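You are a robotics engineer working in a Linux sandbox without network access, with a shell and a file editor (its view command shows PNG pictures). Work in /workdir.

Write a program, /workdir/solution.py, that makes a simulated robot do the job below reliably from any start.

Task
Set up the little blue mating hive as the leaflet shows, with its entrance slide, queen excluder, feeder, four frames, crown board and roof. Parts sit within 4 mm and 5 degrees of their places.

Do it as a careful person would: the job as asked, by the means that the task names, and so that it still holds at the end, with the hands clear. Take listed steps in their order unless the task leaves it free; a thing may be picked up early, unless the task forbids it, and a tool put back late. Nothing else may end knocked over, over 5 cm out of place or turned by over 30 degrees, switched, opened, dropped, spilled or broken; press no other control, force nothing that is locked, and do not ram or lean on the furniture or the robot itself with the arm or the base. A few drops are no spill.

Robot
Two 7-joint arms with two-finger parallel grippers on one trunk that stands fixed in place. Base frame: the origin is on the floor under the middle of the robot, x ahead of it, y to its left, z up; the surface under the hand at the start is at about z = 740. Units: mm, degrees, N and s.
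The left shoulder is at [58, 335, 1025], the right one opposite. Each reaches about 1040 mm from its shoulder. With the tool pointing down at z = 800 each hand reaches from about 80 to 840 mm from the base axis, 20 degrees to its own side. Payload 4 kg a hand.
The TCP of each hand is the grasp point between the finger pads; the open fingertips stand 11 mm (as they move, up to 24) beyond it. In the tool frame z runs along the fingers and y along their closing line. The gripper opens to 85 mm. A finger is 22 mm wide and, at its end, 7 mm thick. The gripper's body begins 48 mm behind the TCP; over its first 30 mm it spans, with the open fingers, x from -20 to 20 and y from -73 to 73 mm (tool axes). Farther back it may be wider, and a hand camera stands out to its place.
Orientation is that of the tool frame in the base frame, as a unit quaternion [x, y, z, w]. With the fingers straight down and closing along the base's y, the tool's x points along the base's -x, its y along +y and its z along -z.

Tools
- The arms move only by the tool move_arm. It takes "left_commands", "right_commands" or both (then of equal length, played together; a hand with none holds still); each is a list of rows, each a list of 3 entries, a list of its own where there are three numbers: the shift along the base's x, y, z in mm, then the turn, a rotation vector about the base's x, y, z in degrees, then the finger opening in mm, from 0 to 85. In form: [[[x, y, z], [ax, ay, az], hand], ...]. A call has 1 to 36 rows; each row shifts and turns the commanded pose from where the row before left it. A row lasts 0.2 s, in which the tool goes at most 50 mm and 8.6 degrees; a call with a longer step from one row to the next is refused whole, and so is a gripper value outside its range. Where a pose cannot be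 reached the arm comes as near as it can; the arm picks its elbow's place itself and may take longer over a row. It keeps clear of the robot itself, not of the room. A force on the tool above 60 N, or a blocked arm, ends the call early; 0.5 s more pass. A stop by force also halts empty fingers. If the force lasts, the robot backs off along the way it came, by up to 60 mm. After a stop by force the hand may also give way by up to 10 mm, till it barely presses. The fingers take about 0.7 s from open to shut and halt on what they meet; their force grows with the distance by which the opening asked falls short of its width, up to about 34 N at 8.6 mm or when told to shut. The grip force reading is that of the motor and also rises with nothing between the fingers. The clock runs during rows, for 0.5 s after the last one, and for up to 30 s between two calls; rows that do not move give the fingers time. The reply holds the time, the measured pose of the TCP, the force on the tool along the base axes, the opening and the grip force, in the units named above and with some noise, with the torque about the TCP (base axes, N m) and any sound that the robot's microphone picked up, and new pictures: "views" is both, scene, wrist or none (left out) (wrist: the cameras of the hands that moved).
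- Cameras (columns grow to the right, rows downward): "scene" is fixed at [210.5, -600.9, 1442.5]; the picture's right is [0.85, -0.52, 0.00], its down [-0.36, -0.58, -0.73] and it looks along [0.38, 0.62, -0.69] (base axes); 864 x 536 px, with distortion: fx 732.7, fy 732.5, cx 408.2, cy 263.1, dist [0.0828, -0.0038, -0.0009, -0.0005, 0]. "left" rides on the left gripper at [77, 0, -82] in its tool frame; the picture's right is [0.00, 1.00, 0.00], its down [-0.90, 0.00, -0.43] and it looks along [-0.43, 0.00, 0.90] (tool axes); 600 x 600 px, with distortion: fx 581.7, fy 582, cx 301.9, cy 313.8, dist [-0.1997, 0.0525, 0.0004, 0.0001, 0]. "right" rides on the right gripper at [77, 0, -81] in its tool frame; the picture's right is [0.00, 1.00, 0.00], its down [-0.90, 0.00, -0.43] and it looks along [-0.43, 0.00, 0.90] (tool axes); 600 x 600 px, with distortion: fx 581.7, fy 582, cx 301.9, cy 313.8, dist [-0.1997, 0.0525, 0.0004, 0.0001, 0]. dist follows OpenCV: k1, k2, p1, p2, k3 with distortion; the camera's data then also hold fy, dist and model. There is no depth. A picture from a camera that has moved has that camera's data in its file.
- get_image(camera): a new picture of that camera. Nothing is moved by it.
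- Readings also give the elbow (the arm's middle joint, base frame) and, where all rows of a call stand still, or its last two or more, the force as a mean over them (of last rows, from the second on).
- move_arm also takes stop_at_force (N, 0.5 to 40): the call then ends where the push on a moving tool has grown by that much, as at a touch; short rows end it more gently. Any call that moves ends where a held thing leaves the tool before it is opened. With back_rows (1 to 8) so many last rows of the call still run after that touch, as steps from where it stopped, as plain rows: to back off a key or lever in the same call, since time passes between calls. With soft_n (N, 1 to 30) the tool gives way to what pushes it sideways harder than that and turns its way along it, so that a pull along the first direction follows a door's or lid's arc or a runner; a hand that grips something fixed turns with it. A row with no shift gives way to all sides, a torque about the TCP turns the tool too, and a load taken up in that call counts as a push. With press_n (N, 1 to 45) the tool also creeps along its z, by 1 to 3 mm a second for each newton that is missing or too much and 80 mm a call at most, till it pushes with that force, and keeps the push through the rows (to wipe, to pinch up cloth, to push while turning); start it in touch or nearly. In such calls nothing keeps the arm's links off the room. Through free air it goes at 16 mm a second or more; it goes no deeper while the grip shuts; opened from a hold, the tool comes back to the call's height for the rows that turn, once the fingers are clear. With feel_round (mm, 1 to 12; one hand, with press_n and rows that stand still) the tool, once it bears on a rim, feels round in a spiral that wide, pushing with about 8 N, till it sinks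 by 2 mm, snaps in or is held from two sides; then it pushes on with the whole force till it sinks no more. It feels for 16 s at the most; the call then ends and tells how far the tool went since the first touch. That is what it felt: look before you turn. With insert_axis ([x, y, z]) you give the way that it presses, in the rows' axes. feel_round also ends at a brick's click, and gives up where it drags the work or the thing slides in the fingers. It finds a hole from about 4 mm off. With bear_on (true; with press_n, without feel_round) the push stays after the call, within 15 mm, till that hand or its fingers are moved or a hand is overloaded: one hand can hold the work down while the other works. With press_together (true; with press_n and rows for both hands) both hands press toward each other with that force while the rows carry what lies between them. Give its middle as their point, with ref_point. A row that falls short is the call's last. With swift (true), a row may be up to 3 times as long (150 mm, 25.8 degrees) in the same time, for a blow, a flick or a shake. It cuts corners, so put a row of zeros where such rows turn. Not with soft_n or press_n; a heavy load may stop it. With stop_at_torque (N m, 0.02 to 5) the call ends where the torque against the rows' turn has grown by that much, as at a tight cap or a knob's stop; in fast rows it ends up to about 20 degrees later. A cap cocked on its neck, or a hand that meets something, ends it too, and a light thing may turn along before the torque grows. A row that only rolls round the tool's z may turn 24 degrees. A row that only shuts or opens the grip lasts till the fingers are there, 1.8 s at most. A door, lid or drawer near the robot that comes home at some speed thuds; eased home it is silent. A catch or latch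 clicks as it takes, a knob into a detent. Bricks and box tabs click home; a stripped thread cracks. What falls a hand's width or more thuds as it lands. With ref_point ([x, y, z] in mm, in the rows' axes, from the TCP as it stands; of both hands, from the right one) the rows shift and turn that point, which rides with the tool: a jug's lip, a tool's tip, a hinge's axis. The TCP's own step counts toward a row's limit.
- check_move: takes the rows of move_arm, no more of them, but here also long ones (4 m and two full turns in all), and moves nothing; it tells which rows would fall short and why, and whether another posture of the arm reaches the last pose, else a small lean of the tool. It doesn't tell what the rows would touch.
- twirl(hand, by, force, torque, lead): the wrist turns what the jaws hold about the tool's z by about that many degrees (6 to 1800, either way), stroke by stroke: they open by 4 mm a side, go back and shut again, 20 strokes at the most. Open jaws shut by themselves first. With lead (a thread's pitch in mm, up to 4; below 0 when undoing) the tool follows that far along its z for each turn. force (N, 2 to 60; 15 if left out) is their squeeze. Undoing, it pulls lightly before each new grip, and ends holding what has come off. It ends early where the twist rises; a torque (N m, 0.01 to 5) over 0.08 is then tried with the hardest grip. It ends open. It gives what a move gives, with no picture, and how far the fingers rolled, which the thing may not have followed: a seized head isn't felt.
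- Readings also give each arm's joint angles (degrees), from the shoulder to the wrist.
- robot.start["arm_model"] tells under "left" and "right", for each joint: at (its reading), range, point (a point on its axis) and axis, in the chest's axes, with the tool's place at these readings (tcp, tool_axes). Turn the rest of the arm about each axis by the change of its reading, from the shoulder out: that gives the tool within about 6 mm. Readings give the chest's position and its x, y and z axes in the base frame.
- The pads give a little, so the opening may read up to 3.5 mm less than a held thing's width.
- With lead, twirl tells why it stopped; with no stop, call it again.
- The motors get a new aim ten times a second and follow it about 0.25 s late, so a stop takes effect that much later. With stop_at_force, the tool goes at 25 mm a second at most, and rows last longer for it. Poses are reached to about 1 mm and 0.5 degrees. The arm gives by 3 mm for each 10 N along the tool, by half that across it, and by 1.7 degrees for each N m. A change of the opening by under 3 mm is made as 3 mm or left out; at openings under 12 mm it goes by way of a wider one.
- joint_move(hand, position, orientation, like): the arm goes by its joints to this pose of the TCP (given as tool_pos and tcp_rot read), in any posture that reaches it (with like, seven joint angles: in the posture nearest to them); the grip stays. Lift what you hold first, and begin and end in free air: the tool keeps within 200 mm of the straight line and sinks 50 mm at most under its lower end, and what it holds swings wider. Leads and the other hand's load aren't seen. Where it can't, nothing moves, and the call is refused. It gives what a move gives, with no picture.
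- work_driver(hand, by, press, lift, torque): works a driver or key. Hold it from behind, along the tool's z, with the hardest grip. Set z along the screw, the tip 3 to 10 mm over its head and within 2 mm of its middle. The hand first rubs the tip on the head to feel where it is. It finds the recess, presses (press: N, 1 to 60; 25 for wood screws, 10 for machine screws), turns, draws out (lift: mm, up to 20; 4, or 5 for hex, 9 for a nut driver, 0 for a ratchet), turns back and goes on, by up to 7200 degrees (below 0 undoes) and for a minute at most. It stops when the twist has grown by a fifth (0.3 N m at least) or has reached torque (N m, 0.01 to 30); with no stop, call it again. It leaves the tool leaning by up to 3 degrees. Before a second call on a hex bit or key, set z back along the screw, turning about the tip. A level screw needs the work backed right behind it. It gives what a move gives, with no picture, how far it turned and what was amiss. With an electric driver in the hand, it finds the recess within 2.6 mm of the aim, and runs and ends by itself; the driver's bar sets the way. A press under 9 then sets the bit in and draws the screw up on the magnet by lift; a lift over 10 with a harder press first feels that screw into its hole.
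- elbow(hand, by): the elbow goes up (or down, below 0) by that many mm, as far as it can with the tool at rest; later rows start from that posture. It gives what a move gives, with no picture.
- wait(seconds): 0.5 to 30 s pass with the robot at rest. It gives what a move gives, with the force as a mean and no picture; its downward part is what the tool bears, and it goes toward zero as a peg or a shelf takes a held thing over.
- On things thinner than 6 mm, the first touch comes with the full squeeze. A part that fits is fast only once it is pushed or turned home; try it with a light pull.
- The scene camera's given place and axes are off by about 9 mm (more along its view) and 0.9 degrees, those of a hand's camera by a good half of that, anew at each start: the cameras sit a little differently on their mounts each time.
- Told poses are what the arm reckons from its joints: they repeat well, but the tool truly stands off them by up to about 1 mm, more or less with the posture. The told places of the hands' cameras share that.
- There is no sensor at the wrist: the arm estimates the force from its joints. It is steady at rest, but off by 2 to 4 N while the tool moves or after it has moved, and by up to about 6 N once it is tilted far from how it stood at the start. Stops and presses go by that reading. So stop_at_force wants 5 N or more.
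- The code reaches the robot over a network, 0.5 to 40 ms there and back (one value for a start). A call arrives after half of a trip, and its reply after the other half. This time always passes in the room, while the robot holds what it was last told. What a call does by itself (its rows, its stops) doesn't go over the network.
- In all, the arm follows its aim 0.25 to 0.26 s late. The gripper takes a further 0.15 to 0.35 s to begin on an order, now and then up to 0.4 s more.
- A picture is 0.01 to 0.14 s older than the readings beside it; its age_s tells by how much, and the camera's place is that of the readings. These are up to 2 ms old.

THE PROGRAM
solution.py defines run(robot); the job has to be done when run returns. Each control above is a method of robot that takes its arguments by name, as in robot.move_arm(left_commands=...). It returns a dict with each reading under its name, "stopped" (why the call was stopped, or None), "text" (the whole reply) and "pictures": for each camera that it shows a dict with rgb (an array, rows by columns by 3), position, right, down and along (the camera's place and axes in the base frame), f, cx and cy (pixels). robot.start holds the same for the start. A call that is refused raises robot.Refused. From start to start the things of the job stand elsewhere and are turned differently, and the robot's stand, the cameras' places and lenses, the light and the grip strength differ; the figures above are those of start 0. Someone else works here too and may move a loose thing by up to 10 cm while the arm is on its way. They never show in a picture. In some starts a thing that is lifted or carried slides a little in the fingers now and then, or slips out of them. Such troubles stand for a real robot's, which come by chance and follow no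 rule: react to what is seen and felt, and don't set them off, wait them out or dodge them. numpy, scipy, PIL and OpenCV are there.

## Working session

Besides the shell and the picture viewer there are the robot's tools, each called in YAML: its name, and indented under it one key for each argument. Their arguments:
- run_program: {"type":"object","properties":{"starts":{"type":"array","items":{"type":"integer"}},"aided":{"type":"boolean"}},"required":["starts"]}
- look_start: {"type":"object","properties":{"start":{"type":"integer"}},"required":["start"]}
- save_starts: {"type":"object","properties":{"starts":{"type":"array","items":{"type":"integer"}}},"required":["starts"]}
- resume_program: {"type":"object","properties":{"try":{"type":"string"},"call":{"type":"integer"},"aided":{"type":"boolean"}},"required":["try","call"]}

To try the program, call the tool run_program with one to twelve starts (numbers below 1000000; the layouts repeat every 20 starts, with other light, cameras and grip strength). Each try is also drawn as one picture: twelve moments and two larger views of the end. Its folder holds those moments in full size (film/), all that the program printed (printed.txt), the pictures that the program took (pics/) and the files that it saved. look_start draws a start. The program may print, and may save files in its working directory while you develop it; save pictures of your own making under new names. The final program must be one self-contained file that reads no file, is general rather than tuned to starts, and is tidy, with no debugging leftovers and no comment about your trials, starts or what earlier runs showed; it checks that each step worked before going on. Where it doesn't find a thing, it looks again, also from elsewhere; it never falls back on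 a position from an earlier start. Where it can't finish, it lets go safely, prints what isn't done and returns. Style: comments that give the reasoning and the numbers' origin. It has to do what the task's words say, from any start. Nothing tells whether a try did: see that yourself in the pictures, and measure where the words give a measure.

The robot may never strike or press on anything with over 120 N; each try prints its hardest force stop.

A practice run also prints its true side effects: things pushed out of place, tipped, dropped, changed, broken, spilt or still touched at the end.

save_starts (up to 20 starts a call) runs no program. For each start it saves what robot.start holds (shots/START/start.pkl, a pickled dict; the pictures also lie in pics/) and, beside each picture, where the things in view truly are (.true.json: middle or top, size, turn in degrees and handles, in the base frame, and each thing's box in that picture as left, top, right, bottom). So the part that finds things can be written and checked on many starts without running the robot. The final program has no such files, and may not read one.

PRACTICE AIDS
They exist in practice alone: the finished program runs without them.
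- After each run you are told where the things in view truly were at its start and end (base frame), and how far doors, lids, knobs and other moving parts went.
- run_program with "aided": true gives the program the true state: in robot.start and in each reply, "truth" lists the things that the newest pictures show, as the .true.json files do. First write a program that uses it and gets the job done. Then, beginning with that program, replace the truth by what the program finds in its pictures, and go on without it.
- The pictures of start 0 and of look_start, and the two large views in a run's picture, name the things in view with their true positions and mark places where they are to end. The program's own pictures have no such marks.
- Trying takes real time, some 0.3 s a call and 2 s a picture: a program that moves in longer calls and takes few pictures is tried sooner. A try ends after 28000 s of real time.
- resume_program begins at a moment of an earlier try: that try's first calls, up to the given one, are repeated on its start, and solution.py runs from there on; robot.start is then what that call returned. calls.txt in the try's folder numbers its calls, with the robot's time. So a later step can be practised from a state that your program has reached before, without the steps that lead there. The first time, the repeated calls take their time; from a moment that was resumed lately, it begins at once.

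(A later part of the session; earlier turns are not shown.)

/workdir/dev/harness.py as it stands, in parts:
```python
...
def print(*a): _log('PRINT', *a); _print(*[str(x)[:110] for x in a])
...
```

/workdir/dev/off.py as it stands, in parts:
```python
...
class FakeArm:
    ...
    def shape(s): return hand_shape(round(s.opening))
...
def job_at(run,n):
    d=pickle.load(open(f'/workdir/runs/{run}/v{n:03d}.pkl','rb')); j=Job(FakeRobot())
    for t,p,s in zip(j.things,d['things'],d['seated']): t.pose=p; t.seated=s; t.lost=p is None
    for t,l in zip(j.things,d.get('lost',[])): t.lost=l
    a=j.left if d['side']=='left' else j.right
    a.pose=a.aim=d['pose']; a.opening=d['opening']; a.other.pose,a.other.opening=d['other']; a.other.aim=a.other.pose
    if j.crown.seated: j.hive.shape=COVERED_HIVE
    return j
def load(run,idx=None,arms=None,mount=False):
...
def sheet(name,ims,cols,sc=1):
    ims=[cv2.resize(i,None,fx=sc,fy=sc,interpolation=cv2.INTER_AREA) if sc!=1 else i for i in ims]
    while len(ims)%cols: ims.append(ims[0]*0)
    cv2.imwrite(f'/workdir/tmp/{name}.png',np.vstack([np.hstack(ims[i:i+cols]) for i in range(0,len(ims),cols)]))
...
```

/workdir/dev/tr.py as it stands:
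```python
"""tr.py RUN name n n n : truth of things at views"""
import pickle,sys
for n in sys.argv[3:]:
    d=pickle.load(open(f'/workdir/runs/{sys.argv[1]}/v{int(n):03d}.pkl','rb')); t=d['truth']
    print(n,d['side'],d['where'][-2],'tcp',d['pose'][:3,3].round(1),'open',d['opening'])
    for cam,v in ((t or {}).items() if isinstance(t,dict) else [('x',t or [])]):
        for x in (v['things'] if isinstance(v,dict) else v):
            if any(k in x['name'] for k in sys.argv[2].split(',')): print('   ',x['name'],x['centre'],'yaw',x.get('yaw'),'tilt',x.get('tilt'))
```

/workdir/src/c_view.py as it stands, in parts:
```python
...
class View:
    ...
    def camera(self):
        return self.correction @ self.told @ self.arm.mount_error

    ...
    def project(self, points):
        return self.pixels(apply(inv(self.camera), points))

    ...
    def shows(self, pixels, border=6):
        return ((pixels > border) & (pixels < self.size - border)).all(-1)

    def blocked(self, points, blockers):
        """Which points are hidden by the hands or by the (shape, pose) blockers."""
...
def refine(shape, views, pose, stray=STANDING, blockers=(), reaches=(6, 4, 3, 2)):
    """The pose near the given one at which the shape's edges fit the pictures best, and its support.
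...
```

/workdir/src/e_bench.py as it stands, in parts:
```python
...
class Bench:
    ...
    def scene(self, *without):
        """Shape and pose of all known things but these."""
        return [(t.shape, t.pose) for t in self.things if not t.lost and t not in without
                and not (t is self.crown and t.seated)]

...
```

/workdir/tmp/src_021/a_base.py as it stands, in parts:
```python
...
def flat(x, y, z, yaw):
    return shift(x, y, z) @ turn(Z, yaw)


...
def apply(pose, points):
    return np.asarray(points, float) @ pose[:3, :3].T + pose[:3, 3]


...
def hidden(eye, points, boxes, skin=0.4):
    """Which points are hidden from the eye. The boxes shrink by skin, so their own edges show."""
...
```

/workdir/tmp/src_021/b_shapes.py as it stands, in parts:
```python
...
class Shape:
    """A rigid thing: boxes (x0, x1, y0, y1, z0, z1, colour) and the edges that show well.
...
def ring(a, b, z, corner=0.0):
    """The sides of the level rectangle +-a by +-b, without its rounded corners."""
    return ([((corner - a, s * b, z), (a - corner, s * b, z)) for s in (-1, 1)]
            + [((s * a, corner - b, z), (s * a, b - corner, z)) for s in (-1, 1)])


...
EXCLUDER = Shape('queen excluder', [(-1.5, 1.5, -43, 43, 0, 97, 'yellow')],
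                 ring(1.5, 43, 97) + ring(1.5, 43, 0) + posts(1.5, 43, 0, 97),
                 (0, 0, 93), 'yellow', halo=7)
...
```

```bash
cd /workdir && sed -n 331,610p src/f_job.py; cat dev/harness.py dev/harness_end.py dev/m_drop.py
```

```text
        views = [arm.view(), arm.other.view()]
        if not self.see_hive(views):
            return False
        self.see_in_hand(arm, part, views)
        return True

    def line_up(self, arm, part, stage):
        """Bring a held part to one of its leads by sight, and return its seat."""
        for _ in range(5):
            still_there = self.measure(arm, part)
            seat = self.seat_for(arm, part, inv(part.in_hand), part.grip.width)
            if not still_there or seat is None:
                return None
            goal = part.lining_up(self.hive.pose, seat)[stage]
            distance, angle = gap(part.pose, goal)
            if distance > 15 or angle > 10:
                self.go(arm, goal @ inv(part.in_hand))
            arm.settle(goal @ inv(part.in_hand))
            if distance < 4 and angle < 2.5:
                return seat
        raise Trouble(f'the {part.name} could not be lined up')

    def press_frame(self, arm, seat):
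        """Let a frame go into its notches, and level it there with the shut fingers."""
        frame, arm.load = arm.load, None
        top = apply(seat, (0, 0, 89))
        tool = tool_pose(top + fingertip(0) * Z, -Z, np.cross(arm.pose[:3, 1], -Z))
        arm.grip(frame.grip.width + 5)
        arm.move(backed(arm.pose, 15), lifted(tool, 15), step=8)
        arm.grip(0)
        arm.feel_to(lifted(tool, -3))
        frame.pose = seat

    def set_in(self, arm, part):
        """Line a held part up, lower it until it bears on its seat, and let go."""
        for _ in range(4):
            seat = self.seat_for(arm, part, inv(part.in_hand), part.grip.width)
            if seat is None:
                raise Trouble(f'the {arm.side} arm cannot reach the seat of the {part.name}')
            for stage in range(len(part.lead)):
                tool = part.lining_up(self.hive.pose, seat)[stage] @ inv(part.in_hand)
                if stage == 0:
                    self.go(arm, tool)
                    self.watch(arm, part, seat)
                else:
                    arm.feel_to(tool, step=5)
                seat = self.line_up(arm, part, stage)
                if seat is None:
                    break
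            else:
                height, hand = part.lead[-1][2], inv(part.in_hand)
                arm.settle(lifted(seat, height) @ hand)
                above = self.release_height(part, seat @ hand, part.grip.width)
                stopped = arm.feel_to(lifted(seat, above or -2) @ hand)
                self.check_hold(arm)
                if part.pose[2, 3] - seat[2, 3] < above + 2.5:
                    if part.shape is FRAME:
                        self.press_frame(arm, seat)
                    self.let_go(arm, arm.jaw if part.shape is FRAME else part.grip.width + 16)
                    return
                print(f'The {part.name} did not go home: {stopped}')
                arm.move(lifted(seat, height) @ hand, step=8)
        raise Trouble(f'the {part.name} would not go in')

    def check_seat(self, part, views=()):
        """Note whether a part is in its seat; if the views leave a doubt, look more closely."""
        if not (views and self.see_hive(views) and self.follow(part, views, (3, 3, 5, 3, 3, 3))
                and part.is_home(self.hive.pose, part.pose)):
            self.take_stock(part)
        part.seated = part.is_home(self.hive.pose, part.pose)
        if part is self.crown:
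            self.hive.shape = COVERED_HIVE if part.seated else HIVE

    def review(self):
        """Make sure that the topmost parts in the hive are still in their seats."""
        point = self.hive.pose[:3, 3] + RIM * Z
        views = self.look(self.nearer_arm(point), point, 300, *STEEP_VIEWS)
        for part in [self.crown] if self.crown.seated else self.frames:
            if part.seated:
                self.hive.shape = HIVE
                self.check_seat(part, views)

    def loosen(self, part, anyhow=False):
        """Bring a part into the open, by any grip or else by a push. False if neither is possible."""
        for arm, grip in self.grips_on(part, part.pose, self.arms):
            if not wedges(grip) and self.can_pick(arm, part, grip, 1.5):
                self.take(arm, part, grip)
                self.set_aside(arm)
                break
        else:
            push = self.choose_push(part, anyhow) if lean_of(part.pose) > 20 else None
            if not push:
                return False
            self.push(part, *push)
        self.find(part)
        return True

    def fetch(self, part):
        """Pick a part up and return the arm; None if something had to be moved first."""
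        choice = self.choose_grip(part, 4, 1.5)
        if not choice and self.loosen(part):
            return None
        # As a last resort the fingers may graze something: they give, and a touch stops them.
        choice = choice or self.choose_grip(part, -2)
        if choice:
            self.take(choice[0], part, choice[1])
            return choice[0]
        near = [other for other in self.parts if other is not part and not other.seated
                and clearance(other.shape, other.pose, [(part.shape, part.pose)]) < 40]
        if any(self.loosen(other) for other in near) or self.loosen(part, anyhow=True):
            return None
        raise Trouble(f'no grip was found for the {part.name}')

    def fit(self, part):
        """One go at setting a part in, from the table or from the hand that still holds it."""
        arm = self.holder(part)
        if not arm and part in self.frames:
            self.choose_frame(part)
        if not arm and not part.seated:
            arm = self.fetch(part)
        if arm:
            if self.seat_for(arm, part, inv(part.in_hand), part.grip.width) is None:
                arm = self.hand_over(arm, part)
            self.set_in(arm, part)
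            self.check_seat(part, [arm.view(), arm.other.view()])

    # ------------------------------------------------------------ turning the hive

    def work_place(self):
        """Between the boards, with the entrance toward the robot.

        There is table in front of it, to catch a dropped slide, as far as the arms' reach allows.
        """
        right, left = self.fittings_board.pose, self.parts_board.pose
        x, y = np.clip(right[0, 3] - 15, 470, 585), (right[1, 3] + left[1, 3]) / 2
        others = self.scene(self.hive)
        places = [flat(x + back, y + aside, TABLE, -90)
                  for back in (-60, -30, 0, 30, 60) for aside in range(-40, 41, 10)]
        return max(places, key=lambda place: min(clearance(HIVE, place, others[:2]), 12) * 3
                   + min(clearance(ROOF, lifted(place, 60), others[2:]), 30)
                   - abs(place[0, 3] - x) / 8 - abs(place[1, 3] - y / 2) / 20)

    def carrying(self, goal):
        """An arm, a grip and the hive's poses on a way to the goal, as low as the things allow."""
        start, others = self.hive.pose, self.scene(self.hive)
        angle = wrap(yaw_of(goal) - yaw_of(start))
        middle = (self.fittings_board.pose[:3, 3] + self.parts_board.pose[:3, 3]) / 2
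        pivots = [goal[:2, 3], start[:2, 3], middle[:2], middle[:2] - (60, 0)]
        choices = [choice for choice in self.grips_on(self.hive, start, self.arms)
                   if self.can_pick(choice[0], self.hive, choice[1], 4)]
        for height, pivot, swing in itertools.product(
                (20, 50, 118), pivots, (angle, angle - 360 * np.sign(angle))):
            corners = [(*start[:2, 3], 0), (*pivot, 0), (*pivot, swing), (*goal[:2, 3], swing)]
            way = [flat(x, y, TABLE + height, yaw_of(start) + turned)
                   for a, b in zip(corners, corners[1:]) if a != b for x, y, turned in
                   np.linspace(a, b, 2 + int(max(norm(np.subtract(a, b)[:2]) / 20, abs(a[2] - b[2]) / 6)))]
            # It may start close to something, but must not come closer than that.
            least = min(8, clearance(HIVE, way[0], others) - 1)
            if all(clearance(HIVE, pose, others) > least for pose in way):
                for arm, grip in choices:
                    joints, spare = zip(*[arm.posture(pose @ grip.tool) for pose in way])
                    if min(spare) > 3 and np.abs(np.diff(joints, axis=0)).max() < 30:
                        return arm, grip, way
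        raise Trouble('no way was found to turn the hive round')

    def turn_hive(self):
        """Stand the hive where both hands reach it well, with its entrance in view."""
        goal = self.work_place()
        distance, angle = gap(self.hive.pose, goal)
        self.hive.seated = distance < 30 and angle < 15 and lean_of(self.hive.pose) < 1
        if self.hive.seated:
            return
        arm, grip, way = self.carrying(goal)
        self.pick(arm, self.hive, grip)
        stopped = arm.move(*[pose @ grip.tool for pose in way], step=12, swing=6)
        self.check_hold(arm)
        if stopped:
            raise Trouble(f'carrying the hive failed: {stopped}')
        self.put_down(arm)
        self.hive.pose = flat(*self.hive.pose[:2, 3], TABLE, yaw_of(self.hive.pose))
        if not self.confirm(self.hive):
            self.find(self.hive)

    # ------------------------------------------------------------ the whole job

    def put_down(self, arm):
        """Lower a load until it bears on something, and let go."""
        thing = arm.load
        low = apply(thing.pose, thing.shape.corners)[:, 2].min()
        arm.feel_to(lifted(arm.pose, TABLE - 1 - low))
        self.let_go(arm, thing.grip.opening)

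    def set_aside(self, arm):
        """Put a part down on a free spot near by. Chance has a say, so that two goes differ."""
        part, spots = arm.load, self.open_spots()
        centre = apply(part.pose, part.shape.middle)
        height = BOARD + 10 + centre[2] - apply(part.pose, part.shape.corners)[:, 2].min()
        costs = self.crowding(part, spots) + norm(spots - centre[:2], axis=1) / 25
        ranked = [(cost + abs(yaw) / 30 + self.random.uniform(0, 4), (*spot, height, yaw))
                  for cost, spot in zip(costs, spots) for yaw in range(-150, 181, 30)]
        others = self.scene(part, self.fittings_board, self.parts_board)
        for margin, (_, place) in itertools.product((45, 9), sorted(ranked)):
            pose = flat(*place) @ shift(-centre) @ part.pose
            tool = pose @ inv(part.in_hand)
            if (arm.spare(tool, arm.over(tool, self.top())) > 10 and clearance(part.shape, pose, others) > margin
                    and self.room(tool, part.grip.opening, part) > 6
                    and clearance(part.shape, pose, self.scene(part)) > 9):
                self.go(arm, tool)
                break
        self.put_down(arm)

    def holder(self, thing):
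        """The arm that still holds a thing, or None."""
        return next((arm for arm in self.arms if arm.load is thing and arm.holds(thing.grip.width)), None)

    def recover(self, thing, afresh):
        """After trouble: keep the part in the hand unless starting afresh, else see where it lies."""
        missing = [thing]
        for arm in self.arms:
            if not arm.load:
                continue
            missing.append(arm.load)
            if not arm.holds(arm.load.grip.width):
                arm.grip(arm.load.grip.width)
                arm.load = None
            elif arm.load is self.hive:
                self.put_down(arm)
            elif arm.load is not thing or (afresh and not wedges(thing.grip)):
                self.set_aside(arm)
            else:
                arm.move(arm.over(arm.pose, self.top()), step=8, stop_at_force=2 * TOUCH)
        for other in self.things:
            if (other.lost or other in missing) and not self.holder(other):
                self.check_seat(other) if other in self.parts else self.find(other)
        if afresh and thing.seat is not None and thing.seat[2, 3] > 12:
            self.review()

    def set_up(self):
        """Work on the first step that is not done. Every third trouble starts that step afresh."""
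        goes, troubles, troubled = collections.Counter(), collections.Counter(), False
        while thing := next((t for t in [self.hive, *self.parts] if not t.seated), None):
            goes[thing] += 1
            if goes[thing] > 24:
                raise GiveUp(f'the {thing.name} could not be put in its place')
            try:
                if troubled:
                    self.recover(thing, afresh=troubles[thing] % 3 == 0)
                elif thing is self.hive:
                    self.turn_hive()
                else:
                    self.fit(thing)
                troubled = False
            except Trouble as trouble:
                print(f'Trying again: {trouble}')
                troubles[thing], troubled = troubles[thing] + 1, True

    def withdraw(self):
        """Put down what is still held, and take both hands out of the way."""
        for arm in self.arms:
            try:
                if arm.load and self.holder(arm.load):
                    self.put_down(arm) if arm.load is self.hive else self.set_aside(arm)
                self.rest(arm)
            except Trouble as trouble:
                print(f'While withdrawing: {trouble}')
                if arm.load:
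                    self.put_down(arm)


def run(robot):
    job = Job(robot)
    try:
        job.survey()
        job.set_up()
        print('The hive is set up.')
    except (Trouble, GiveUp) as trouble:
        print(f'Stopped: {trouble}. Not in place:', ', '.join(p.name for p in job.parts if not p.seated))
    job.withdraw()


# ================================================================ development harness
import pickle, time, os, sys, traceback
np.set_printoptions(precision=1, suppress=True, linewidth=200)
_views, _state = [], dict(calls=0, t=0.0, job=None, c0=time.process_time())
def _pr(p): return 'None' if p is None else f'({p[0,3]:.1f} {p[1,3]:.1f} {p[2,3]:.1f} y{yaw_of(p):.1f} l{lean_of(p):.1f})'
_print = print
def _log(*a): _print(f"[{_state['calls']} {_state['t']:.0f}s]", *a, file=open('log.txt', 'a'), flush=True)
def print(*a): _log('PRINT', *a); _print(*[str(x)[:110] for x in a])
_view_init = View.__init__
_get = Arm.view
def _view(self):
    reply = self.robot.get_image(camera=self.side); _state['truth'] = reply.get('truth')
    return View(reply['pictures'][self.side], self)
Arm.view = _view
def _logged_init(self, picture, arm):
    _view_init(self, picture, arm)
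    _state['calls'] += 1
    self.number = len(_views); _views.append(1)
    pic = dict(picture); pic['rgb'] = cv2.imencode('.png', picture['rgb'])[1]
    job = _state['job']
    pickle.dump(dict(pic=pic, side=arm.side, pose=arm.pose, opening=arm.opening, mount=arm.mount_error,
                     other=(arm.other.pose, arm.other.opening), things=[t.pose for t in job.things], seated=[t.seated for t in job.things], lost=[t.lost for t in job.things],
                     truth=_state.get('truth'), whites=list(arm.whites), where=[f.name for f in traceback.extract_stack()[-6:-1]]), open('v%03d.pkl' % self.number, 'wb'))
View.__init__ = _logged_init
_note = Arm.note
def _noted(self, reply):
    _note(self, reply)
    if reply is not self.robot.start:
        _state['calls'] += 1; _state['t'] = reply['time']
        open('moves.txt', 'a').write(f"{_state['calls']} t{reply['time']:.1f} {self.side} {self.pose[:3,3]} J{np.round(self.joints).astype(int).tolist()} dJ{np.abs(self.posture(self.pose)[0]-self.joints).max():.0f} F{self.force} open {self.opening} jaw {self.jaw} {[f.name for f in traceback.extract_stack()[-5:-2]]} {reply['stopped'] or ''} {reply.get('sound','')}\n")
        if reply['stopped']: _log('STOP', self.side, reply['stopped'][:150], self.force, [f.name for f in traceback.extract_stack()[-5:-2]])
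        for line in reply['text'].split('\n'):
            if 'sound' in line.lower() or 'heard' in line.lower(): _log('TEXT', line[:200])
Arm.note = _noted
_bench_init = Bench.__init__
def _binit(self, robot): _state['job'] = self; _bench_init(self, robot)
Bench.__init__ = _binit
def _wrap(cls, name, show):
    f = getattr(cls, name)
    def g(self, *a, **k):
        c = time.process_time(); r = f(self, *a, **k)
        _log(name, show(self, r, *a, **k), f'{time.process_time()-c:.1f}cpu'); return r
    setattr(cls, name, g)
_accept = Bench.accept
def _acc(self, thing, pose, shares, *a):
    before = thing.pose; r = _accept(self, thing, pose, shares, *a)
    d = '' if before is None else f'moved {(inv(before)@pose)[:3,3]} {rotation_vector(inv(before)@pose)}'
    if r or traceback.extract_stack()[-2].name != '<genexpr>' or shares[0] > 0.6: _log('   ', 'OK ' if r else 'no ', thing.name, _pr(pose), f'{shares[0]:.2f}/{shares[1]:.2f}', d, f'v{len(_views)-1}', traceback.extract_stack()[-3].name); return r
Bench.accept = _acc
def _g(thing, grip): return f'grip{[i for i,g in enumerate(GRIPS[thing.shape]) if g is grip]} w{grip.width} at {grip.tool[:3,3]} z{grip.tool[:3,2].round(2).tolist()}'
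_wrap(Job, 'choose_grip', lambda s, r, p, *m: r and f'{p.name} {r[0].side} {_g(p, r[1])} lean {tool_lean(p.pose@r[1].tool):.0f}')
_wrap(Job, 'choose_push', lambda s, r, p, a: r and f'{r[0].side} {r[1][:3,3]} -> {r[2][:3,3]}')
_wrap(Job, 'carrying', lambda s, r, g: f'{r[0].side} {_g(s.hive, r[1])} to {_pr(g)} at {r[2][0][2,3]} n{len(r[2])}')
_wrap(Job, 'meeting', lambda s, r, a, p, t, g: r and f'{_pr(r[0])} {_g(p, r[1])}')
_wrap(Job, 'shut_on', lambda s, r, a, t, g: f'{t.name} opening {a.opening} F{a.force}')
_wrap(Job, 'check_seat', lambda s, r, p, *a: f'{p.name} SEATED={p.seated} {[(np.round((inv(x)@p.pose)[:3,3],1), rotation_vector(inv(x)@p.pose)) for x in p.seats(s.hive.pose) if gap(x,p.pose)[1]<90]}')
_wrap(Bench, 'calibrated', lambda s, r, a: f'{a.side} {a.mount_error[:3,3]} {rotation_vector(a.mount_error)}')
_lg = Job.let_go
def _letgo(self, arm, opening):
    p = arm.load
    if p is not None and p.seat is not None: _log('let_go', p.name, 'over seat', f'{p.pose[2,3]-TABLE-p.seat[2,3]:.1f}', 'F', arm.force)
    _lg(self, arm, opening)
Job.let_go = _letgo
_mv = Arm.move
DROPS, _rng = {}, np.random.default_rng(0)
_shut = Job.shut_on
def _shut_on(self, arm, thing, grip):
    arm.drop_in = None
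    _shut(self, arm, thing, grip)
    chance, most, low, high = DROPS.get(thing.name, (0, 0, 0, 0))
    if _rng.random() < chance and _state.setdefault('n' + thing.name, 0) < most and _state.get('drops', 0) < DROPS.get('all', 99):
        arm.drop_in = _rng.uniform(low, high)
Job.shut_on = _shut_on
def _move(self, *poses, **k):
    if self.load and getattr(self, 'drop_in', None) is not None:
        for i, (a, b) in enumerate(zip((self.pose, *poses), poses)):
            d = gap(a, b)[0]
            if d > self.drop_in:
                r = _mv(self, *poses[:i], between(a, b, self.drop_in / d), **k); self.drop_in = None
                if r: return r
                _state['n' + self.load.name] += 1; _state['drops'] = _state.get('drops', 0) + 1
                _log('FORCED DROP', self.load.name, _pr(self.load.pose), 'hive', _pr(_state['job'].hive.pose))
                step = (unit(b[:3, 3] - a[:3, 3]) * (4 if k.get('step', 40) > 15 else 0)).tolist()
                self.note(self.robot.move_arm(**{self.side + '_commands': [[step, [0, 0, 0], float(min(85, self.load.grip.width + 8))]] * 5 + [[[0, 0, 0], [0, 0, 0], 0.0]] * 2}))
                return 'the held thing left the tool (forced)'
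            self.drop_in -= d
    r = _mv(self, *poses, **k)
    open('moves.txt', 'a').write(f"      err {self.pose[:3,3]-poses[-1][:3,3]} {gap(self.pose, poses[-1])[1]:.1f}deg\n") if gap(self.pose, poses[-1])[0] > 0.7 else 0
    if r == FELL_SHORT: _log('SHORT', self.side, self.pose[:3,3]-poses[-1][:3,3], self.joints, self.posture(poses[-1]), [f.name for f in traceback.extract_stack()[-5:-1]])
    return r
Arm.move = _move
_wrap(Arm, 'swing_to', lambda s, r, p: f'{s.side} {r}')
_recover = Job.recover
def _rec(self, thing, *a, **k):
    _state['troubles'] = _state.get('troubles', 0) + 1
    if _state['troubles'] > MAX_TROUBLES: raise SystemExit('dev stop')
    return _recover(self, thing, *a, **k)
Job.recover = _rec
_find = Bench.find
def _fnd(self, thing, *a, **k):
    _log('find', thing.name); _state['find_views'] = len(_views)
    try: return _find(self, thing, *a, **k)
    finally: _state['find_views'] = None
Bench.find = _fnd
_look = Bench.look
def _lk(self, *a):
    if _state.get('find_views') is not None and len(_views) - _state['find_views'] >= MAX_FIND_VIEWS: raise SystemExit('dev stop in find')
    return _look(self, *a)
Bench.look = _lk
MAX_TROUBLES, MAX_FIND_VIEWS = 10, 12
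_run = run
def run(robot):
    global _rng
    _rng = np.random.default_rng(int(abs(sum(p['rgb'][::7, ::7].astype(int).sum() for p in robot.start['pictures'].values()))))
    try: _run(robot)
    except SystemExit as e: print('DEV', e)

DROPS = {'all': 3, 'queen excluder': (0.5, 1, 100, 520), 'feeder': (0.4, 1, 100, 330), 'frame': (0.3, 2, 110, 430), 'crown board': (0.4, 1, 60, 400), 'roof': (0.4, 1, 60, 450)}
```

```bash
cd /workdir/dev && cat t42.py; echo ------; cat t43.py; echo ------; cat t44.py; echo -----; cat off.py; ls ../runs; ls ../shots | head -30
```

```text
"""offline: spot on logged find-views"""
from off import *
import re
cases=[]
for run in sorted(glob.glob('/workdir/runs/021_*')):
    L=open(run+'/log.txt').read().split('\n'); pend=None
    for l in L:
        m=re.search(r'FORCED DROP (.*?) \(',l)
        if m: pend=m.group(1); state=0
        elif pend and l.endswith('find '+pend): state=1
        elif pend and state==1 and re.search(r' v\d+ ',l):
            cases.append((os.path.basename(run),pend,int(re.search(r' v(\d+) ',l).group(1)))); pend=None
k,K=int(sys.argv[1]),int(sys.argv[2])
for run,name,n in cases[k::K]:
    ns=[n-2,n-1,n]; vs,_=load(run,idx=ns,mount=True); views=[vs[i] for i in ns]
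    j=job_at(run,n); th=[t for t in j.parts if t.lost and t.name==name][0]
    near=np.r_[apply(th.pose,th.shape.middle)[:2],BOARD+30]; t=time.time()
    ok=j.spot(th,views,near,200,True)
    T=pickle.load(open(f'/workdir/runs/{run}/v{n:03d}.pkl','rb'))['truth']; T=[x for c in (T.values() if isinstance(T,dict) else [T]) for x in (c['things'] if isinstance(c,dict) else c) if name.split()[-1] in x['name']]
    m=apply(th.pose,th.shape.middle)
    print(run,name,n,ok,f'{th.edges:.2f}',m,'err',min([round(norm(m-x['centre']),1) for x in T],default=None),f'{time.time()-t:.0f}s',flush=True)
------
from off import *
ims=[]
for run,n in (('021_start13',35),('021_start16',44),('021_start3',32),('021_start5',35)):
    ns=[n-2,n-1,n]; vs,_=load(run,idx=ns,mount=True); views=[vs[i] for i in ns]
    j=job_at(run,n); th=j.excluder
    near=np.r_[apply(th.pose,th.shape.middle)[:2],BOARD+30]
    ok=j.spot(th,views,near,200,True); print(run,pr(th.pose),apply(th.pose,th.shape.middle),th.edges)
    os.system(f'python3 tr.py {run} excluder {n}')
    for v in views:
        c=np.clip(v.project(apply(th.pose,th.shape.middle)).astype(int),150,450); im=draw(v,[(th.shape,th.pose)],k=2)
        ims.append(cv2.resize(im[2*c[1]-300:2*c[1]+300,2*c[0]-300:2*c[0]+300],(450,450),interpolation=cv2.INTER_AREA))
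sheet('a',[ims[3*i+k] for k in range(3) for i in range(4)],4)
------
from off import *
ims=[]
def rect(v,P):
    y,z=np.meshgrid(np.arange(-55,55,0.2),np.arange(-8,105,0.2)[::-1])
    s=np.sign(apply(inv(P),v.camera[:3,3])[0])
    px=v.project(apply(P,np.stack([0*y+1.5*s,y,z],-1)))
    im=cv2.remap(v.raw[...,::-1].copy(),px[...,0].astype('f4'),px[...,1].astype('f4'),cv2.INTER_CUBIC)
    for k in range(-50,51,10): cv2.line(im,(int((k+55)*5),0),(int((k+55)*5),12),(0,0,255),1); cv2.putText(im,str(k),(int((k+55)*5)-10,25),0,0.4,(0,0,255))
    for k in range(0,101,10): cv2.line(im,(0,int((105-k)*5)),(12,int((105-k)*5)),(0,0,255),1); cv2.putText(im,str(k),(14,int((105-k)*5)+4),0,0.4,(0,0,255))
    return im
for run,n,m in (('021_start8',43,46),('021_start18',36,39),('021_start5',102,103)):
    vs,_=load(run,idx=[n],mount=True); v=vs[n]; j=job_at(run,m)
    P,s=refine(EXCLUDER,[v],j.excluder.pose,(3,3,3,2,2,2)); print(s); im=rect(v,P); ims.append(im)
    g=im[...,2].astype(float)-im[...,0]
    for name,prof,o,sg in (('y@z25',g[int((105-30)*5):int((105-20)*5)].mean(0),-55,1),('z@y20',g[:,int(70*5):int(80*5)].mean(1),105,-1),('z@y0',g[:,int(58*5):int(60*5)].mean(1),105,-1)):
        t=(prof>(prof.max()+np.percentile(prof,5))/2); print(name,(o+sg*0.2*(np.nonzero(np.diff(t))[0]+.5)).round(1))
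sheet('a',ims,3)
-----
"""offline helpers: load logged views"""
import pickle, glob, json, time, sys, os
import numpy as np, cv2
_src=''.join(open(f).read() for f in sorted(glob.glob('/workdir/src/[a-z]_*.py')))
exec(compile(_src,'solution_src','exec'),globals())
np.set_printoptions(precision=1, suppress=True, linewidth=200)
class FakeArm:
    def __init__(s,side): s.side=side; s.mount_error=np.eye(4); s.whites=[]; s.pose=np.eye(4); s.opening=85; s.other=s
    @property
    def shape(s): return hand_shape(round(s.opening))
class FakeRobot:
    def __init__(s,n=0): s.start=pickle.load(open(f'/workdir/shots/{n}/start.pkl','rb'))
def job_at(run,n):
    d=pickle.load(open(f'/workdir/runs/{run}/v{n:03d}.pkl','rb')); j=Job(FakeRobot())
    for t,p,s in zip(j.things,d['things'],d['seated']): t.pose=p; t.seated=s; t.lost=p is None
    for t,l in zip(j.things,d.get('lost',[])): t.lost=l
    a=j.left if d['side']=='left' else j.right
    a.pose=a.aim=d['pose']; a.opening=d['opening']; a.other.pose,a.other.opening=d['other']; a.other.aim=a.other.pose
    if j.crown.seated: j.hive.shape=COVERED_HIVE
    return j
def load(run,idx=None,arms=None,mount=False):
    arms=arms or {'left':FakeArm('left'),'right':FakeArm('right')}
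    fs=sorted(glob.glob(f'/workdir/runs/{run}/v[0-9]*.pkl')); out=[]
    for i,f in enumerate(fs):
        if idx is not None and i not in idx: out.append(None); continue
        d=pickle.load(open(f,'rb')); a=arms[d['side']]; a.pose=d['pose']; a.opening=d['opening']
        a.other=FakeArm('x'); a.other.pose,a.other.opening=d.get('other',(np.eye(4),85))
        if mount: a.mount_error=d['mount']; a.whites=list(d['whites'])[:-1]
        p=dict(d['pic']); p['rgb']=cv2.imdecode(p['rgb'],1)
        v=View(p,a); v.raw=p['rgb']; v.where=d['where']; v.things=d.get('things'); v.number=i; out.append(v)
    return out,arms
def truth(s):
    T={}
    for f in sorted(glob.glob(f'/workdir/shots/{s%20}/pics/*.true.json')):
        for t in json.load(open(f))['things']:
            T.setdefault(t['name'],[])
            if all(np.linalg.norm(np.subtract(t['centre'],o['centre']))>3 for o in T[t['name']]): T[t['name']].append(t)
    return T
def draw(v,things,k=1,col=(255,0,255)):
    im=cv2.resize(v.raw[...,::-1],None,fx=k,fy=k,interpolation=cv2.INTER_CUBIC).copy()
    for shape,pose in things:
        P=np.vstack([shape.edge_points+d*shape.edge_ways for d in (-1,0,1)])
        ok=~hidden(apply(inv(pose),v.camera[:3,3]),P,shape.boxes)
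        for u in (v.project(apply(pose,P[ok]))+0.5)*k-0.5:
            if 0<=u[0]<im.shape[1]-1 and 0<=u[1]<im.shape[0]-1: im[int(u[1]+.5),int(u[0]+.5)]=col
    return im
def sheet(name,ims,cols,sc=1):
    ims=[cv2.resize(i,None,fx=sc,fy=sc,interpolation=cv2.INTER_AREA) if sc!=1 else i for i in ims]
    while len(ims)%cols: ims.append(ims[0]*0)
    cv2.imwrite(f'/workdir/tmp/{name}.png',np.vstack([np.hstack(ims[i:i+cols]) for i in range(0,len(ims),cols)]))
def pr(p): return f'({p[0,3]:.1f} {p[1,3]:.1f} {p[2,3]:.1f} yaw {yaw_of(p):.1f} lean {lean_of(p):.1f})'
def paint_image(v):
    im=np.zeros(v.raw.shape,np.uint8)
    for n,c in dict(grey=(90,90,90),red=(0,0,255),wood=(40,110,190),yellow=(0,255,255),green=(0,200,0),blue=(255,80,0)).items(): im[v.paints[n]]=c
    return im
def job_truth(s):
    T=truth(s); j=Job(FakeRobot(s%20))
    def P(t,mid): return shift(t['centre'])@turn(Z,t['yaw'])@turn(X,t['tilt'])@shift(-np.array(mid))
    def F(t,z): return flat(*t['centre'][:2],z,t['yaw'])
    g=lambda n:T[n][0] if n in T else None
    j.hive.pose=F(g('mating hive'),740)@shift(0,11,0)
    j.fittings_board.pose=F(g('mating hive fittings board'),740)
    pb=g('mating hive parts board'); j.parts_board.pose=F(pb,740) if pb else j.fittings_board.pose@shift(-600,0,0)
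    for t,r in zip([*j.frames,j.excluder],RACKS): t.pose=j.fittings_board.pose@r
    j.feeder.pose=F(g('fondant feeder'),748)
    if g('crown board'): j.crown.pose=F(g('crown board'),748)
    if g('hive roof'): j.roof.pose=F(g('hive roof'),748)
    j.slide.pose=P(g('entrance slide'),(0,-9.75,35))
    for t in j.things: t.lost=False
    if s in (2,7,17):
        fs=sorted(glob.glob(f'/workdir/runs/009_start{s}/v[0-9]*.pkl'))
        j.slide.pose=pickle.load(open('/workdir/tmp/slides.pkl','rb'))[s]
    return j
002_start1
003_start6
004_start6
005_start6
006_start6
007_start6
008_start6
009_start0
009_start1
009_start10
009_start13
009_start16
009_start17
009_start2
009_start7
009_start8
010_start0
011_start3
012_start3
013_start3
014_start3
014_start4
015_start3
015_start5
015_start6
015_start8
016_start0
016_start1
016_start10
016_start11
016_start12
016_start13
016_start14
016_start2
016_start4
016_start5
016_start7
016_start9
017_start9
018_start9
019_start9
020_start9
021_start1
021_start13
021_start15
021_start16
021_start17
021_start18
021_start19
021_start2
021_start3
021_start5
021_start6
021_start8
0
1
10
11
12
13
14
15
16
17
18
19
2
3
4
5
6
7
8
9
```

```bash
cd /workdir/dev && grep -n "excluder" ../runs/016_start0/log.txt | head -20
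```

```text
11:[27 84s]     OK  queen excluder (624.8 -319.7 747.3 y-87.9 l1.5) 0.98/0.58 moved [ 0.8 -0.8 -0.7] [ 0.2  1.5 -0.1] v10 survey
54:[160 388s] choose_grip queen excluder right grip[15] w3 at [ 0.   0.  90.6] z[0.0, 0.0, -1.0] lean 2 0.0cpu
55:[162 396s]     no  queen excluder (617.0 -316.6 747.4 y-90.2 l1.6) 0.59/0.84 moved [-3.4 -7.6  0.1] [ 0.   0.1 -2.3] v43 last_look
56:[162 396s] PRINT Trying again: the queen excluder is not where it was
57:[162 396s] find queen excluder
58:[168 410s]     OK  queen excluder (625.1 -319.7 746.3 y-87.7 l1.3) 0.97/0.52 moved [ 0.   0.3 -1. ] [-0.2 -2.8  0.1] v46 find
60:[176 431s]     OK  queen excluder (625.1 -319.2 746.8 y-87.8 l0.9) 0.98/0.64 moved [-0.5  0.   0.6] [ 0.1  0.4 -0. ] v49 confirm
61:[176 431s] check_seat queen excluder SEATED=False [(array([384.7, 154.7,  -5.2]), array([ 0.1, -0.9,  2.3]))] 3.1cpu
62:[176 431s] choose_grip queen excluder right grip[15] w3 at [ 0.   0.  90.6] z[0.0, 0.0, -1.0] lean 1 0.0cpu
63:[178 436s]     OK  queen excluder (624.3 -319.7 746.9 y-87.8 l1.0) 0.95/0.50 moved [ 0.5 -0.8  0. ] [ 0.  -0.1 -0. ] v50 last_look
64:[183 441s] shut_on queen excluder opening 2.9 F[-0.6 -0.1  1. ] 0.0cpu
66:[189 462s]     OK  queen excluder (471.1 66.2 867.2 y-90.1 l0.3) 0.91/0.30 moved [-1.  -0.7  1.5] [-0.4 -0.1  0.1] v52 <genexpr>
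67:[198 476s] let_go queen excluder over seat -0.1 F [-0.6 -1.1  5.1]
69:[203 480s]     OK  queen excluder (470.3 66.5 751.5 y-90.5 l0.2) 0.92/0.55 moved [ 0.5 -0.8 -0.4] [-0.  -0.1 -0.3] v54 check_seat
70:[203 480s] check_seat queen excluder SEATED=True [(array([-0.5, -0.7, -0.5]), array([-0.2, -0. , -0.4]))] 0.1cpu
```

```bash
cd /workdir/dev && cat > t45.py <<'E'
from off import *
ims=[]
def rect(v,P):
    y,z=np.meshgrid(np.arange(-55,55,0.25),np.arange(-8,105,0.25)[::-1])
    s=np.sign(apply(inv(P),v.camera[:3,3])[0])
    px=v.project(apply(P,np.stack([0*y+1.5*s,y,z],-1)))
    im=cv2.remap(v.raw[...,::-1].copy(),px[...,0].astype('f4'),px[...,1].astype('f4'),cv2.INTER_CUBIC)
    for k in range(-50,51,10): cv2.line(im,(int((k+55)*4),0),(int((k+55)*4),12),(0,0,255),1); cv2.putText(im,str(k),(int((k+55)*4)-10,25),0,0.4,(0,0,255))
    for k in range(0,101,10): cv2.line(im,(0,int((105-k)*4)),(12,int((105-k)*4)),(0,0,255),1); cv2.putText(im,str(k),(14,int((105-k)*4)+4),0,0.4,(0,0,255))
    return im
for run,n,m in (('016_start0',48,50),('016_start0',49,50),('016_start0',52,53)):
    vs,_=load(run,idx=[n],mount=True); v=vs[n]; j=job_at(run,m)
    P0=j.excluder.pose if n!=52 else flat(471.1,66.2,867.2,-90.1)
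    P,s=refine(EXCLUDER,[v],P0,(3,3,3,2,2,2)); print(s); im=rect(v,P); ims.append(im)
sheet('a',ims,3)
E
python3 t45.py
```

```text
(np.float64(0.8923076923076924), np.float64(0.5192307692307693))
(np.float64(0.8871794871794871), np.float64(0.3782051282051282))
(np.float64(0.8888888888888888), np.float64(0.20567375886524822))
```

View /workdir/tmp/a.png

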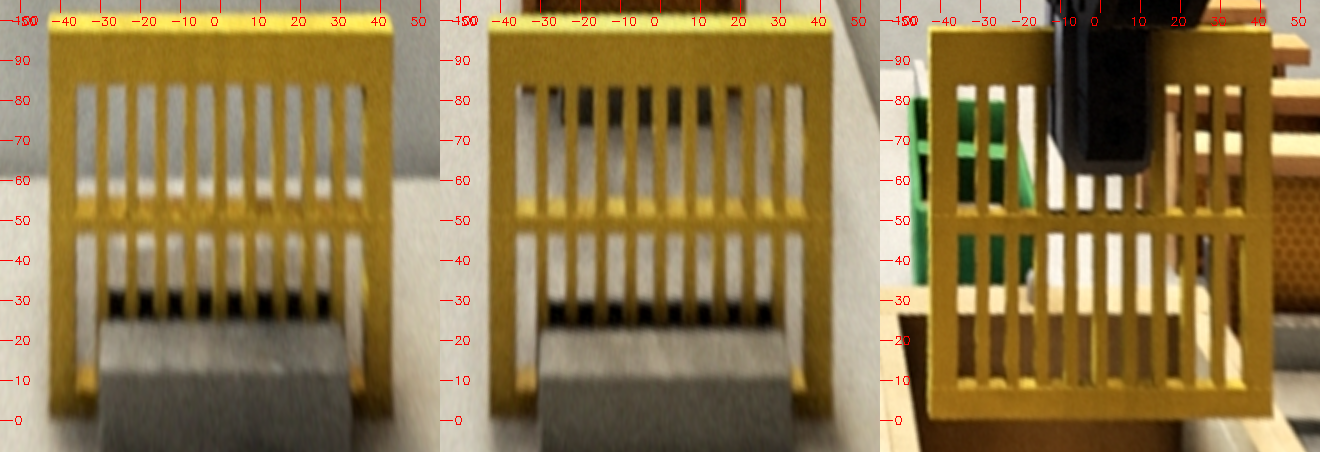

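```bash
cd /workdir/dev && cat > t46.py <<'E'
from off import *
import re
EX=Shape('x',[(-1.5,1.5,-43,43,83,97,'yellow'),(-1.5,1.5,-43,43,0,8,'yellow'),(-1.5,1.5,-43,-36,8,83,'yellow'),(-1.5,1.5,36,43,8,83,'yellow'),(-1.5,1.5,-36,36,8,83,'')],ring(1.5,43,97),(0,0,93),'yellow')
def hsv_of(v):
    white=np.median(v.arm.whites,axis=0); return cv2.cvtColor(v.rgb/white,cv2.COLOR_RGB2HSV)
def pts(v,shape,pose,col,bl):
    P=shape.skin[shape.colours==col]; W=apply(pose,P); px=v.project(W)
    seen=v.shows(px)&~v.blocked(W,bl)&~hidden(apply(inv(pose),v.camera[:3,3]),P,shape.boxes,0.1)
    u,w=np.rint(px[seen]).astype(int).T; return w,u
for run in sorted(glob.glob('/workdir/runs/016_*'))+sorted(glob.glob('/workdir/runs/021_*')):
    r=os.path.basename(run); L=open(run+'/log.txt').read()
    ms=re.findall(r'OK  queen excluder \((\S+) (\S+) (\S+) y(\S+) l(\S+)\) (\S+)/(\S+) .* v(\d+) (survey|<genexpr>|last_look)',L)
    out=[]; E=[];W=[]
    for m in ms[:3]:
        if float(m[4])>5: continue
        n=int(m[7]); ns=[n-2,n-1,n] if m[8]=='survey' else [n] if m[8]=='last_look' else [n-1,n]
        vs,_=load(r,idx=ns,mount=True); j=job_at(r,n+1)
        for i in ns:
            v=vs[i]; P,s=refine(EXCLUDER,[v],flat(*map(float,m[:4])),(3,3,3,2,2,2),j.scene(j.excluder)); h=hsv_of(v)
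            e=h[pts(v,EX,P,'yellow',j.scene(j.excluder))]
            if len(e)>10: E.append(e)
            for t in j.frames+[j.hive]:
                if t.pose is not None: W.append(h[pts(v,t.shape,t.pose,'wood',j.scene(t))])
    if not E: continue
    E=np.concatenate(E);W=np.concatenate(W)
    f=lambda A,h,s:((A[:,0]>h)&(A[:,0]<66)&(A[:,1]>s)).mean()
    print(r,len(E),'hue',np.percentile(E[:,0],[5,25,50,95]),'sat',(100*np.percentile(E[:,1],[5,25,50])).round(),' | '.join(f'{f(E,h,s):.2f} {f(W,h,s):.2f}' for h,s in ((42,.42),(40,.5),(38,.5),(38,.6),(36,.6))),flush=True)
E
python3 t46.py
```

```text
016_start0 389 hue [37.7 40.9 44.3 55.3] sat [18. 44. 59.] 0.49 0.00 | 0.51 0.01 | 0.66 0.04 | 0.47 0.04 | 0.48 0.05
016_start1 206 hue [37.4 42.1 44.3 53.3] sat [17. 42. 61.] 0.58 0.00 | 0.64 0.00 | 0.68 0.00 | 0.52 0.00 | 0.52 0.00
016_start10 379 hue [38.6 41.  44.3 58.6] sat [27. 50. 60.] 0.60 0.01 | 0.61 0.01 | 0.74 0.04 | 0.49 0.04 | 0.50 0.05
016_start11 381 hue [30.6 40.5 44.  58.1] sat [ 8. 44. 61.] 0.52 0.01 | 0.57 0.03 | 0.69 0.05 | 0.50 0.05 | 0.52 0.06
016_start12 382 hue [34.9 39.4 41.8 49.5] sat [14. 50. 63.] 0.41 0.00 | 0.57 0.00 | 0.71 0.00 | 0.54 0.00 | 0.55 0.00
016_start13 383 hue [33.9 39.9 42.4 52.1] sat [13. 50. 65.] 0.48 0.01 | 0.58 0.02 | 0.65 0.03 | 0.55 0.03 | 0.60 0.03
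016_start14 383 hue [35.2 40.8 43.8 53.6] sat [24. 48. 60.] 0.55 0.00 | 0.56 0.01 | 0.69 0.04 | 0.48 0.04 | 0.49 0.05
016_start2 206 hue [34.1 39.  40.2 51.3] sat [17. 44. 60.] 0.32 0.00 | 0.30 0.00 | 0.59 0.00 | 0.46 0.00 | 0.50 0.00
016_start4 377 hue [37.6 41.3 44.3 66.9] sat [22. 46. 59.] 0.54 0.00 | 0.54 0.01 | 0.65 0.03 | 0.45 0.03 | 0.48 0.05
016_start5 207 hue [37.8 40.8 42.7 50.8] sat [14. 39. 57.] 0.43 0.00 | 0.56 0.00 | 0.62 0.00 | 0.43 0.00 | 0.44 0.00
016_start7 380 hue [36.8 40.7 44.7 55.1] sat [ 7. 46. 61.] 0.54 0.00 | 0.51 0.01 | 0.62 0.03 | 0.47 0.03 | 0.52 0.04
016_start9 378 hue [35.8 38.7 41.6 91.4] sat [ 1. 49. 66.] 0.33 0.01 | 0.47 0.01 | 0.55 0.01 | 0.42 0.01 | 0.56 0.03
021_start1 382 hue [34.4 40.3 43.5 52.6] sat [10. 49. 65.] 0.52 0.01 | 0.59 0.02 | 0.73 0.05 | 0.60 0.05 | 0.61 0.07
021_start13 277 hue [33.8 41.1 42.8 53.3] sat [12. 42. 61.] 0.55 0.00 | 0.60 0.00 | 0.64 0.00 | 0.51 0.00 | 0.52 0.00
021_start15 274 hue [32.2 41.7 45.  66.3] sat [ 2. 34. 55.] 0.54 0.00 | 0.56 0.00 | 0.60 0.00 | 0.40 0.00 | 0.41 0.00
021_start16 277 hue [33.4 40.7 42.1 52.3] sat [15. 46. 62.] 0.44 0.00 | 0.62 0.00 | 0.68 0.00 | 0.52 0.00 | 0.53 0.00
021_start17 381 hue [35.2 40.4 44.4 52.8] sat [11. 45. 60.] 0.55 0.01 | 0.57 0.03 | 0.67 0.05 | 0.49 0.05 | 0.50 0.06
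021_start18 276 hue [34.9 39.6 41.7 63.5] sat [14. 43. 55.] 0.37 0.00 | 0.45 0.00 | 0.62 0.00 | 0.39 0.00 | 0.40 0.00
021_start19 383 hue [35.9 41.5 45.9 53.9] sat [10. 43. 61.] 0.59 0.01 | 0.56 0.04 | 0.65 0.06 | 0.49 0.06 | 0.52 0.07
021_start2 277 hue [33.3 39.  41.1 51.5] sat [14. 45. 60.] 0.34 0.00 | 0.34 0.00 | 0.61 0.00 | 0.47 0.00 | 0.51 0.00
021_start3 337 hue [33.9 41.8 43.5 53.4] sat [13. 47. 62.] 0.61 0.00 | 0.67 0.00 | 0.70 0.00 | 0.51 0.00 | 0.51 0.00
021_start5 275 hue [33.  41.1 43.4 51.1] sat [ 7. 42. 57.] 0.53 0.00 | 0.58 0.00 | 0.61 0.00 | 0.44 0.00 | 0.44 0.00
021_start6 274 hue [33.4 40.4 41.6 49.5] sat [11. 45. 58.] 0.42 0.00 | 0.65 0.00 | 0.68 0.00 | 0.42 0.00 | 0.42 0.00
021_start8 277 hue [32.2 41.1 42.8 49.6] sat [13. 44. 57.] 0.53 0.00 | 0.64 0.00 | 0.66 0.00 | 0.45 0.00 | 0.45 0.00
```

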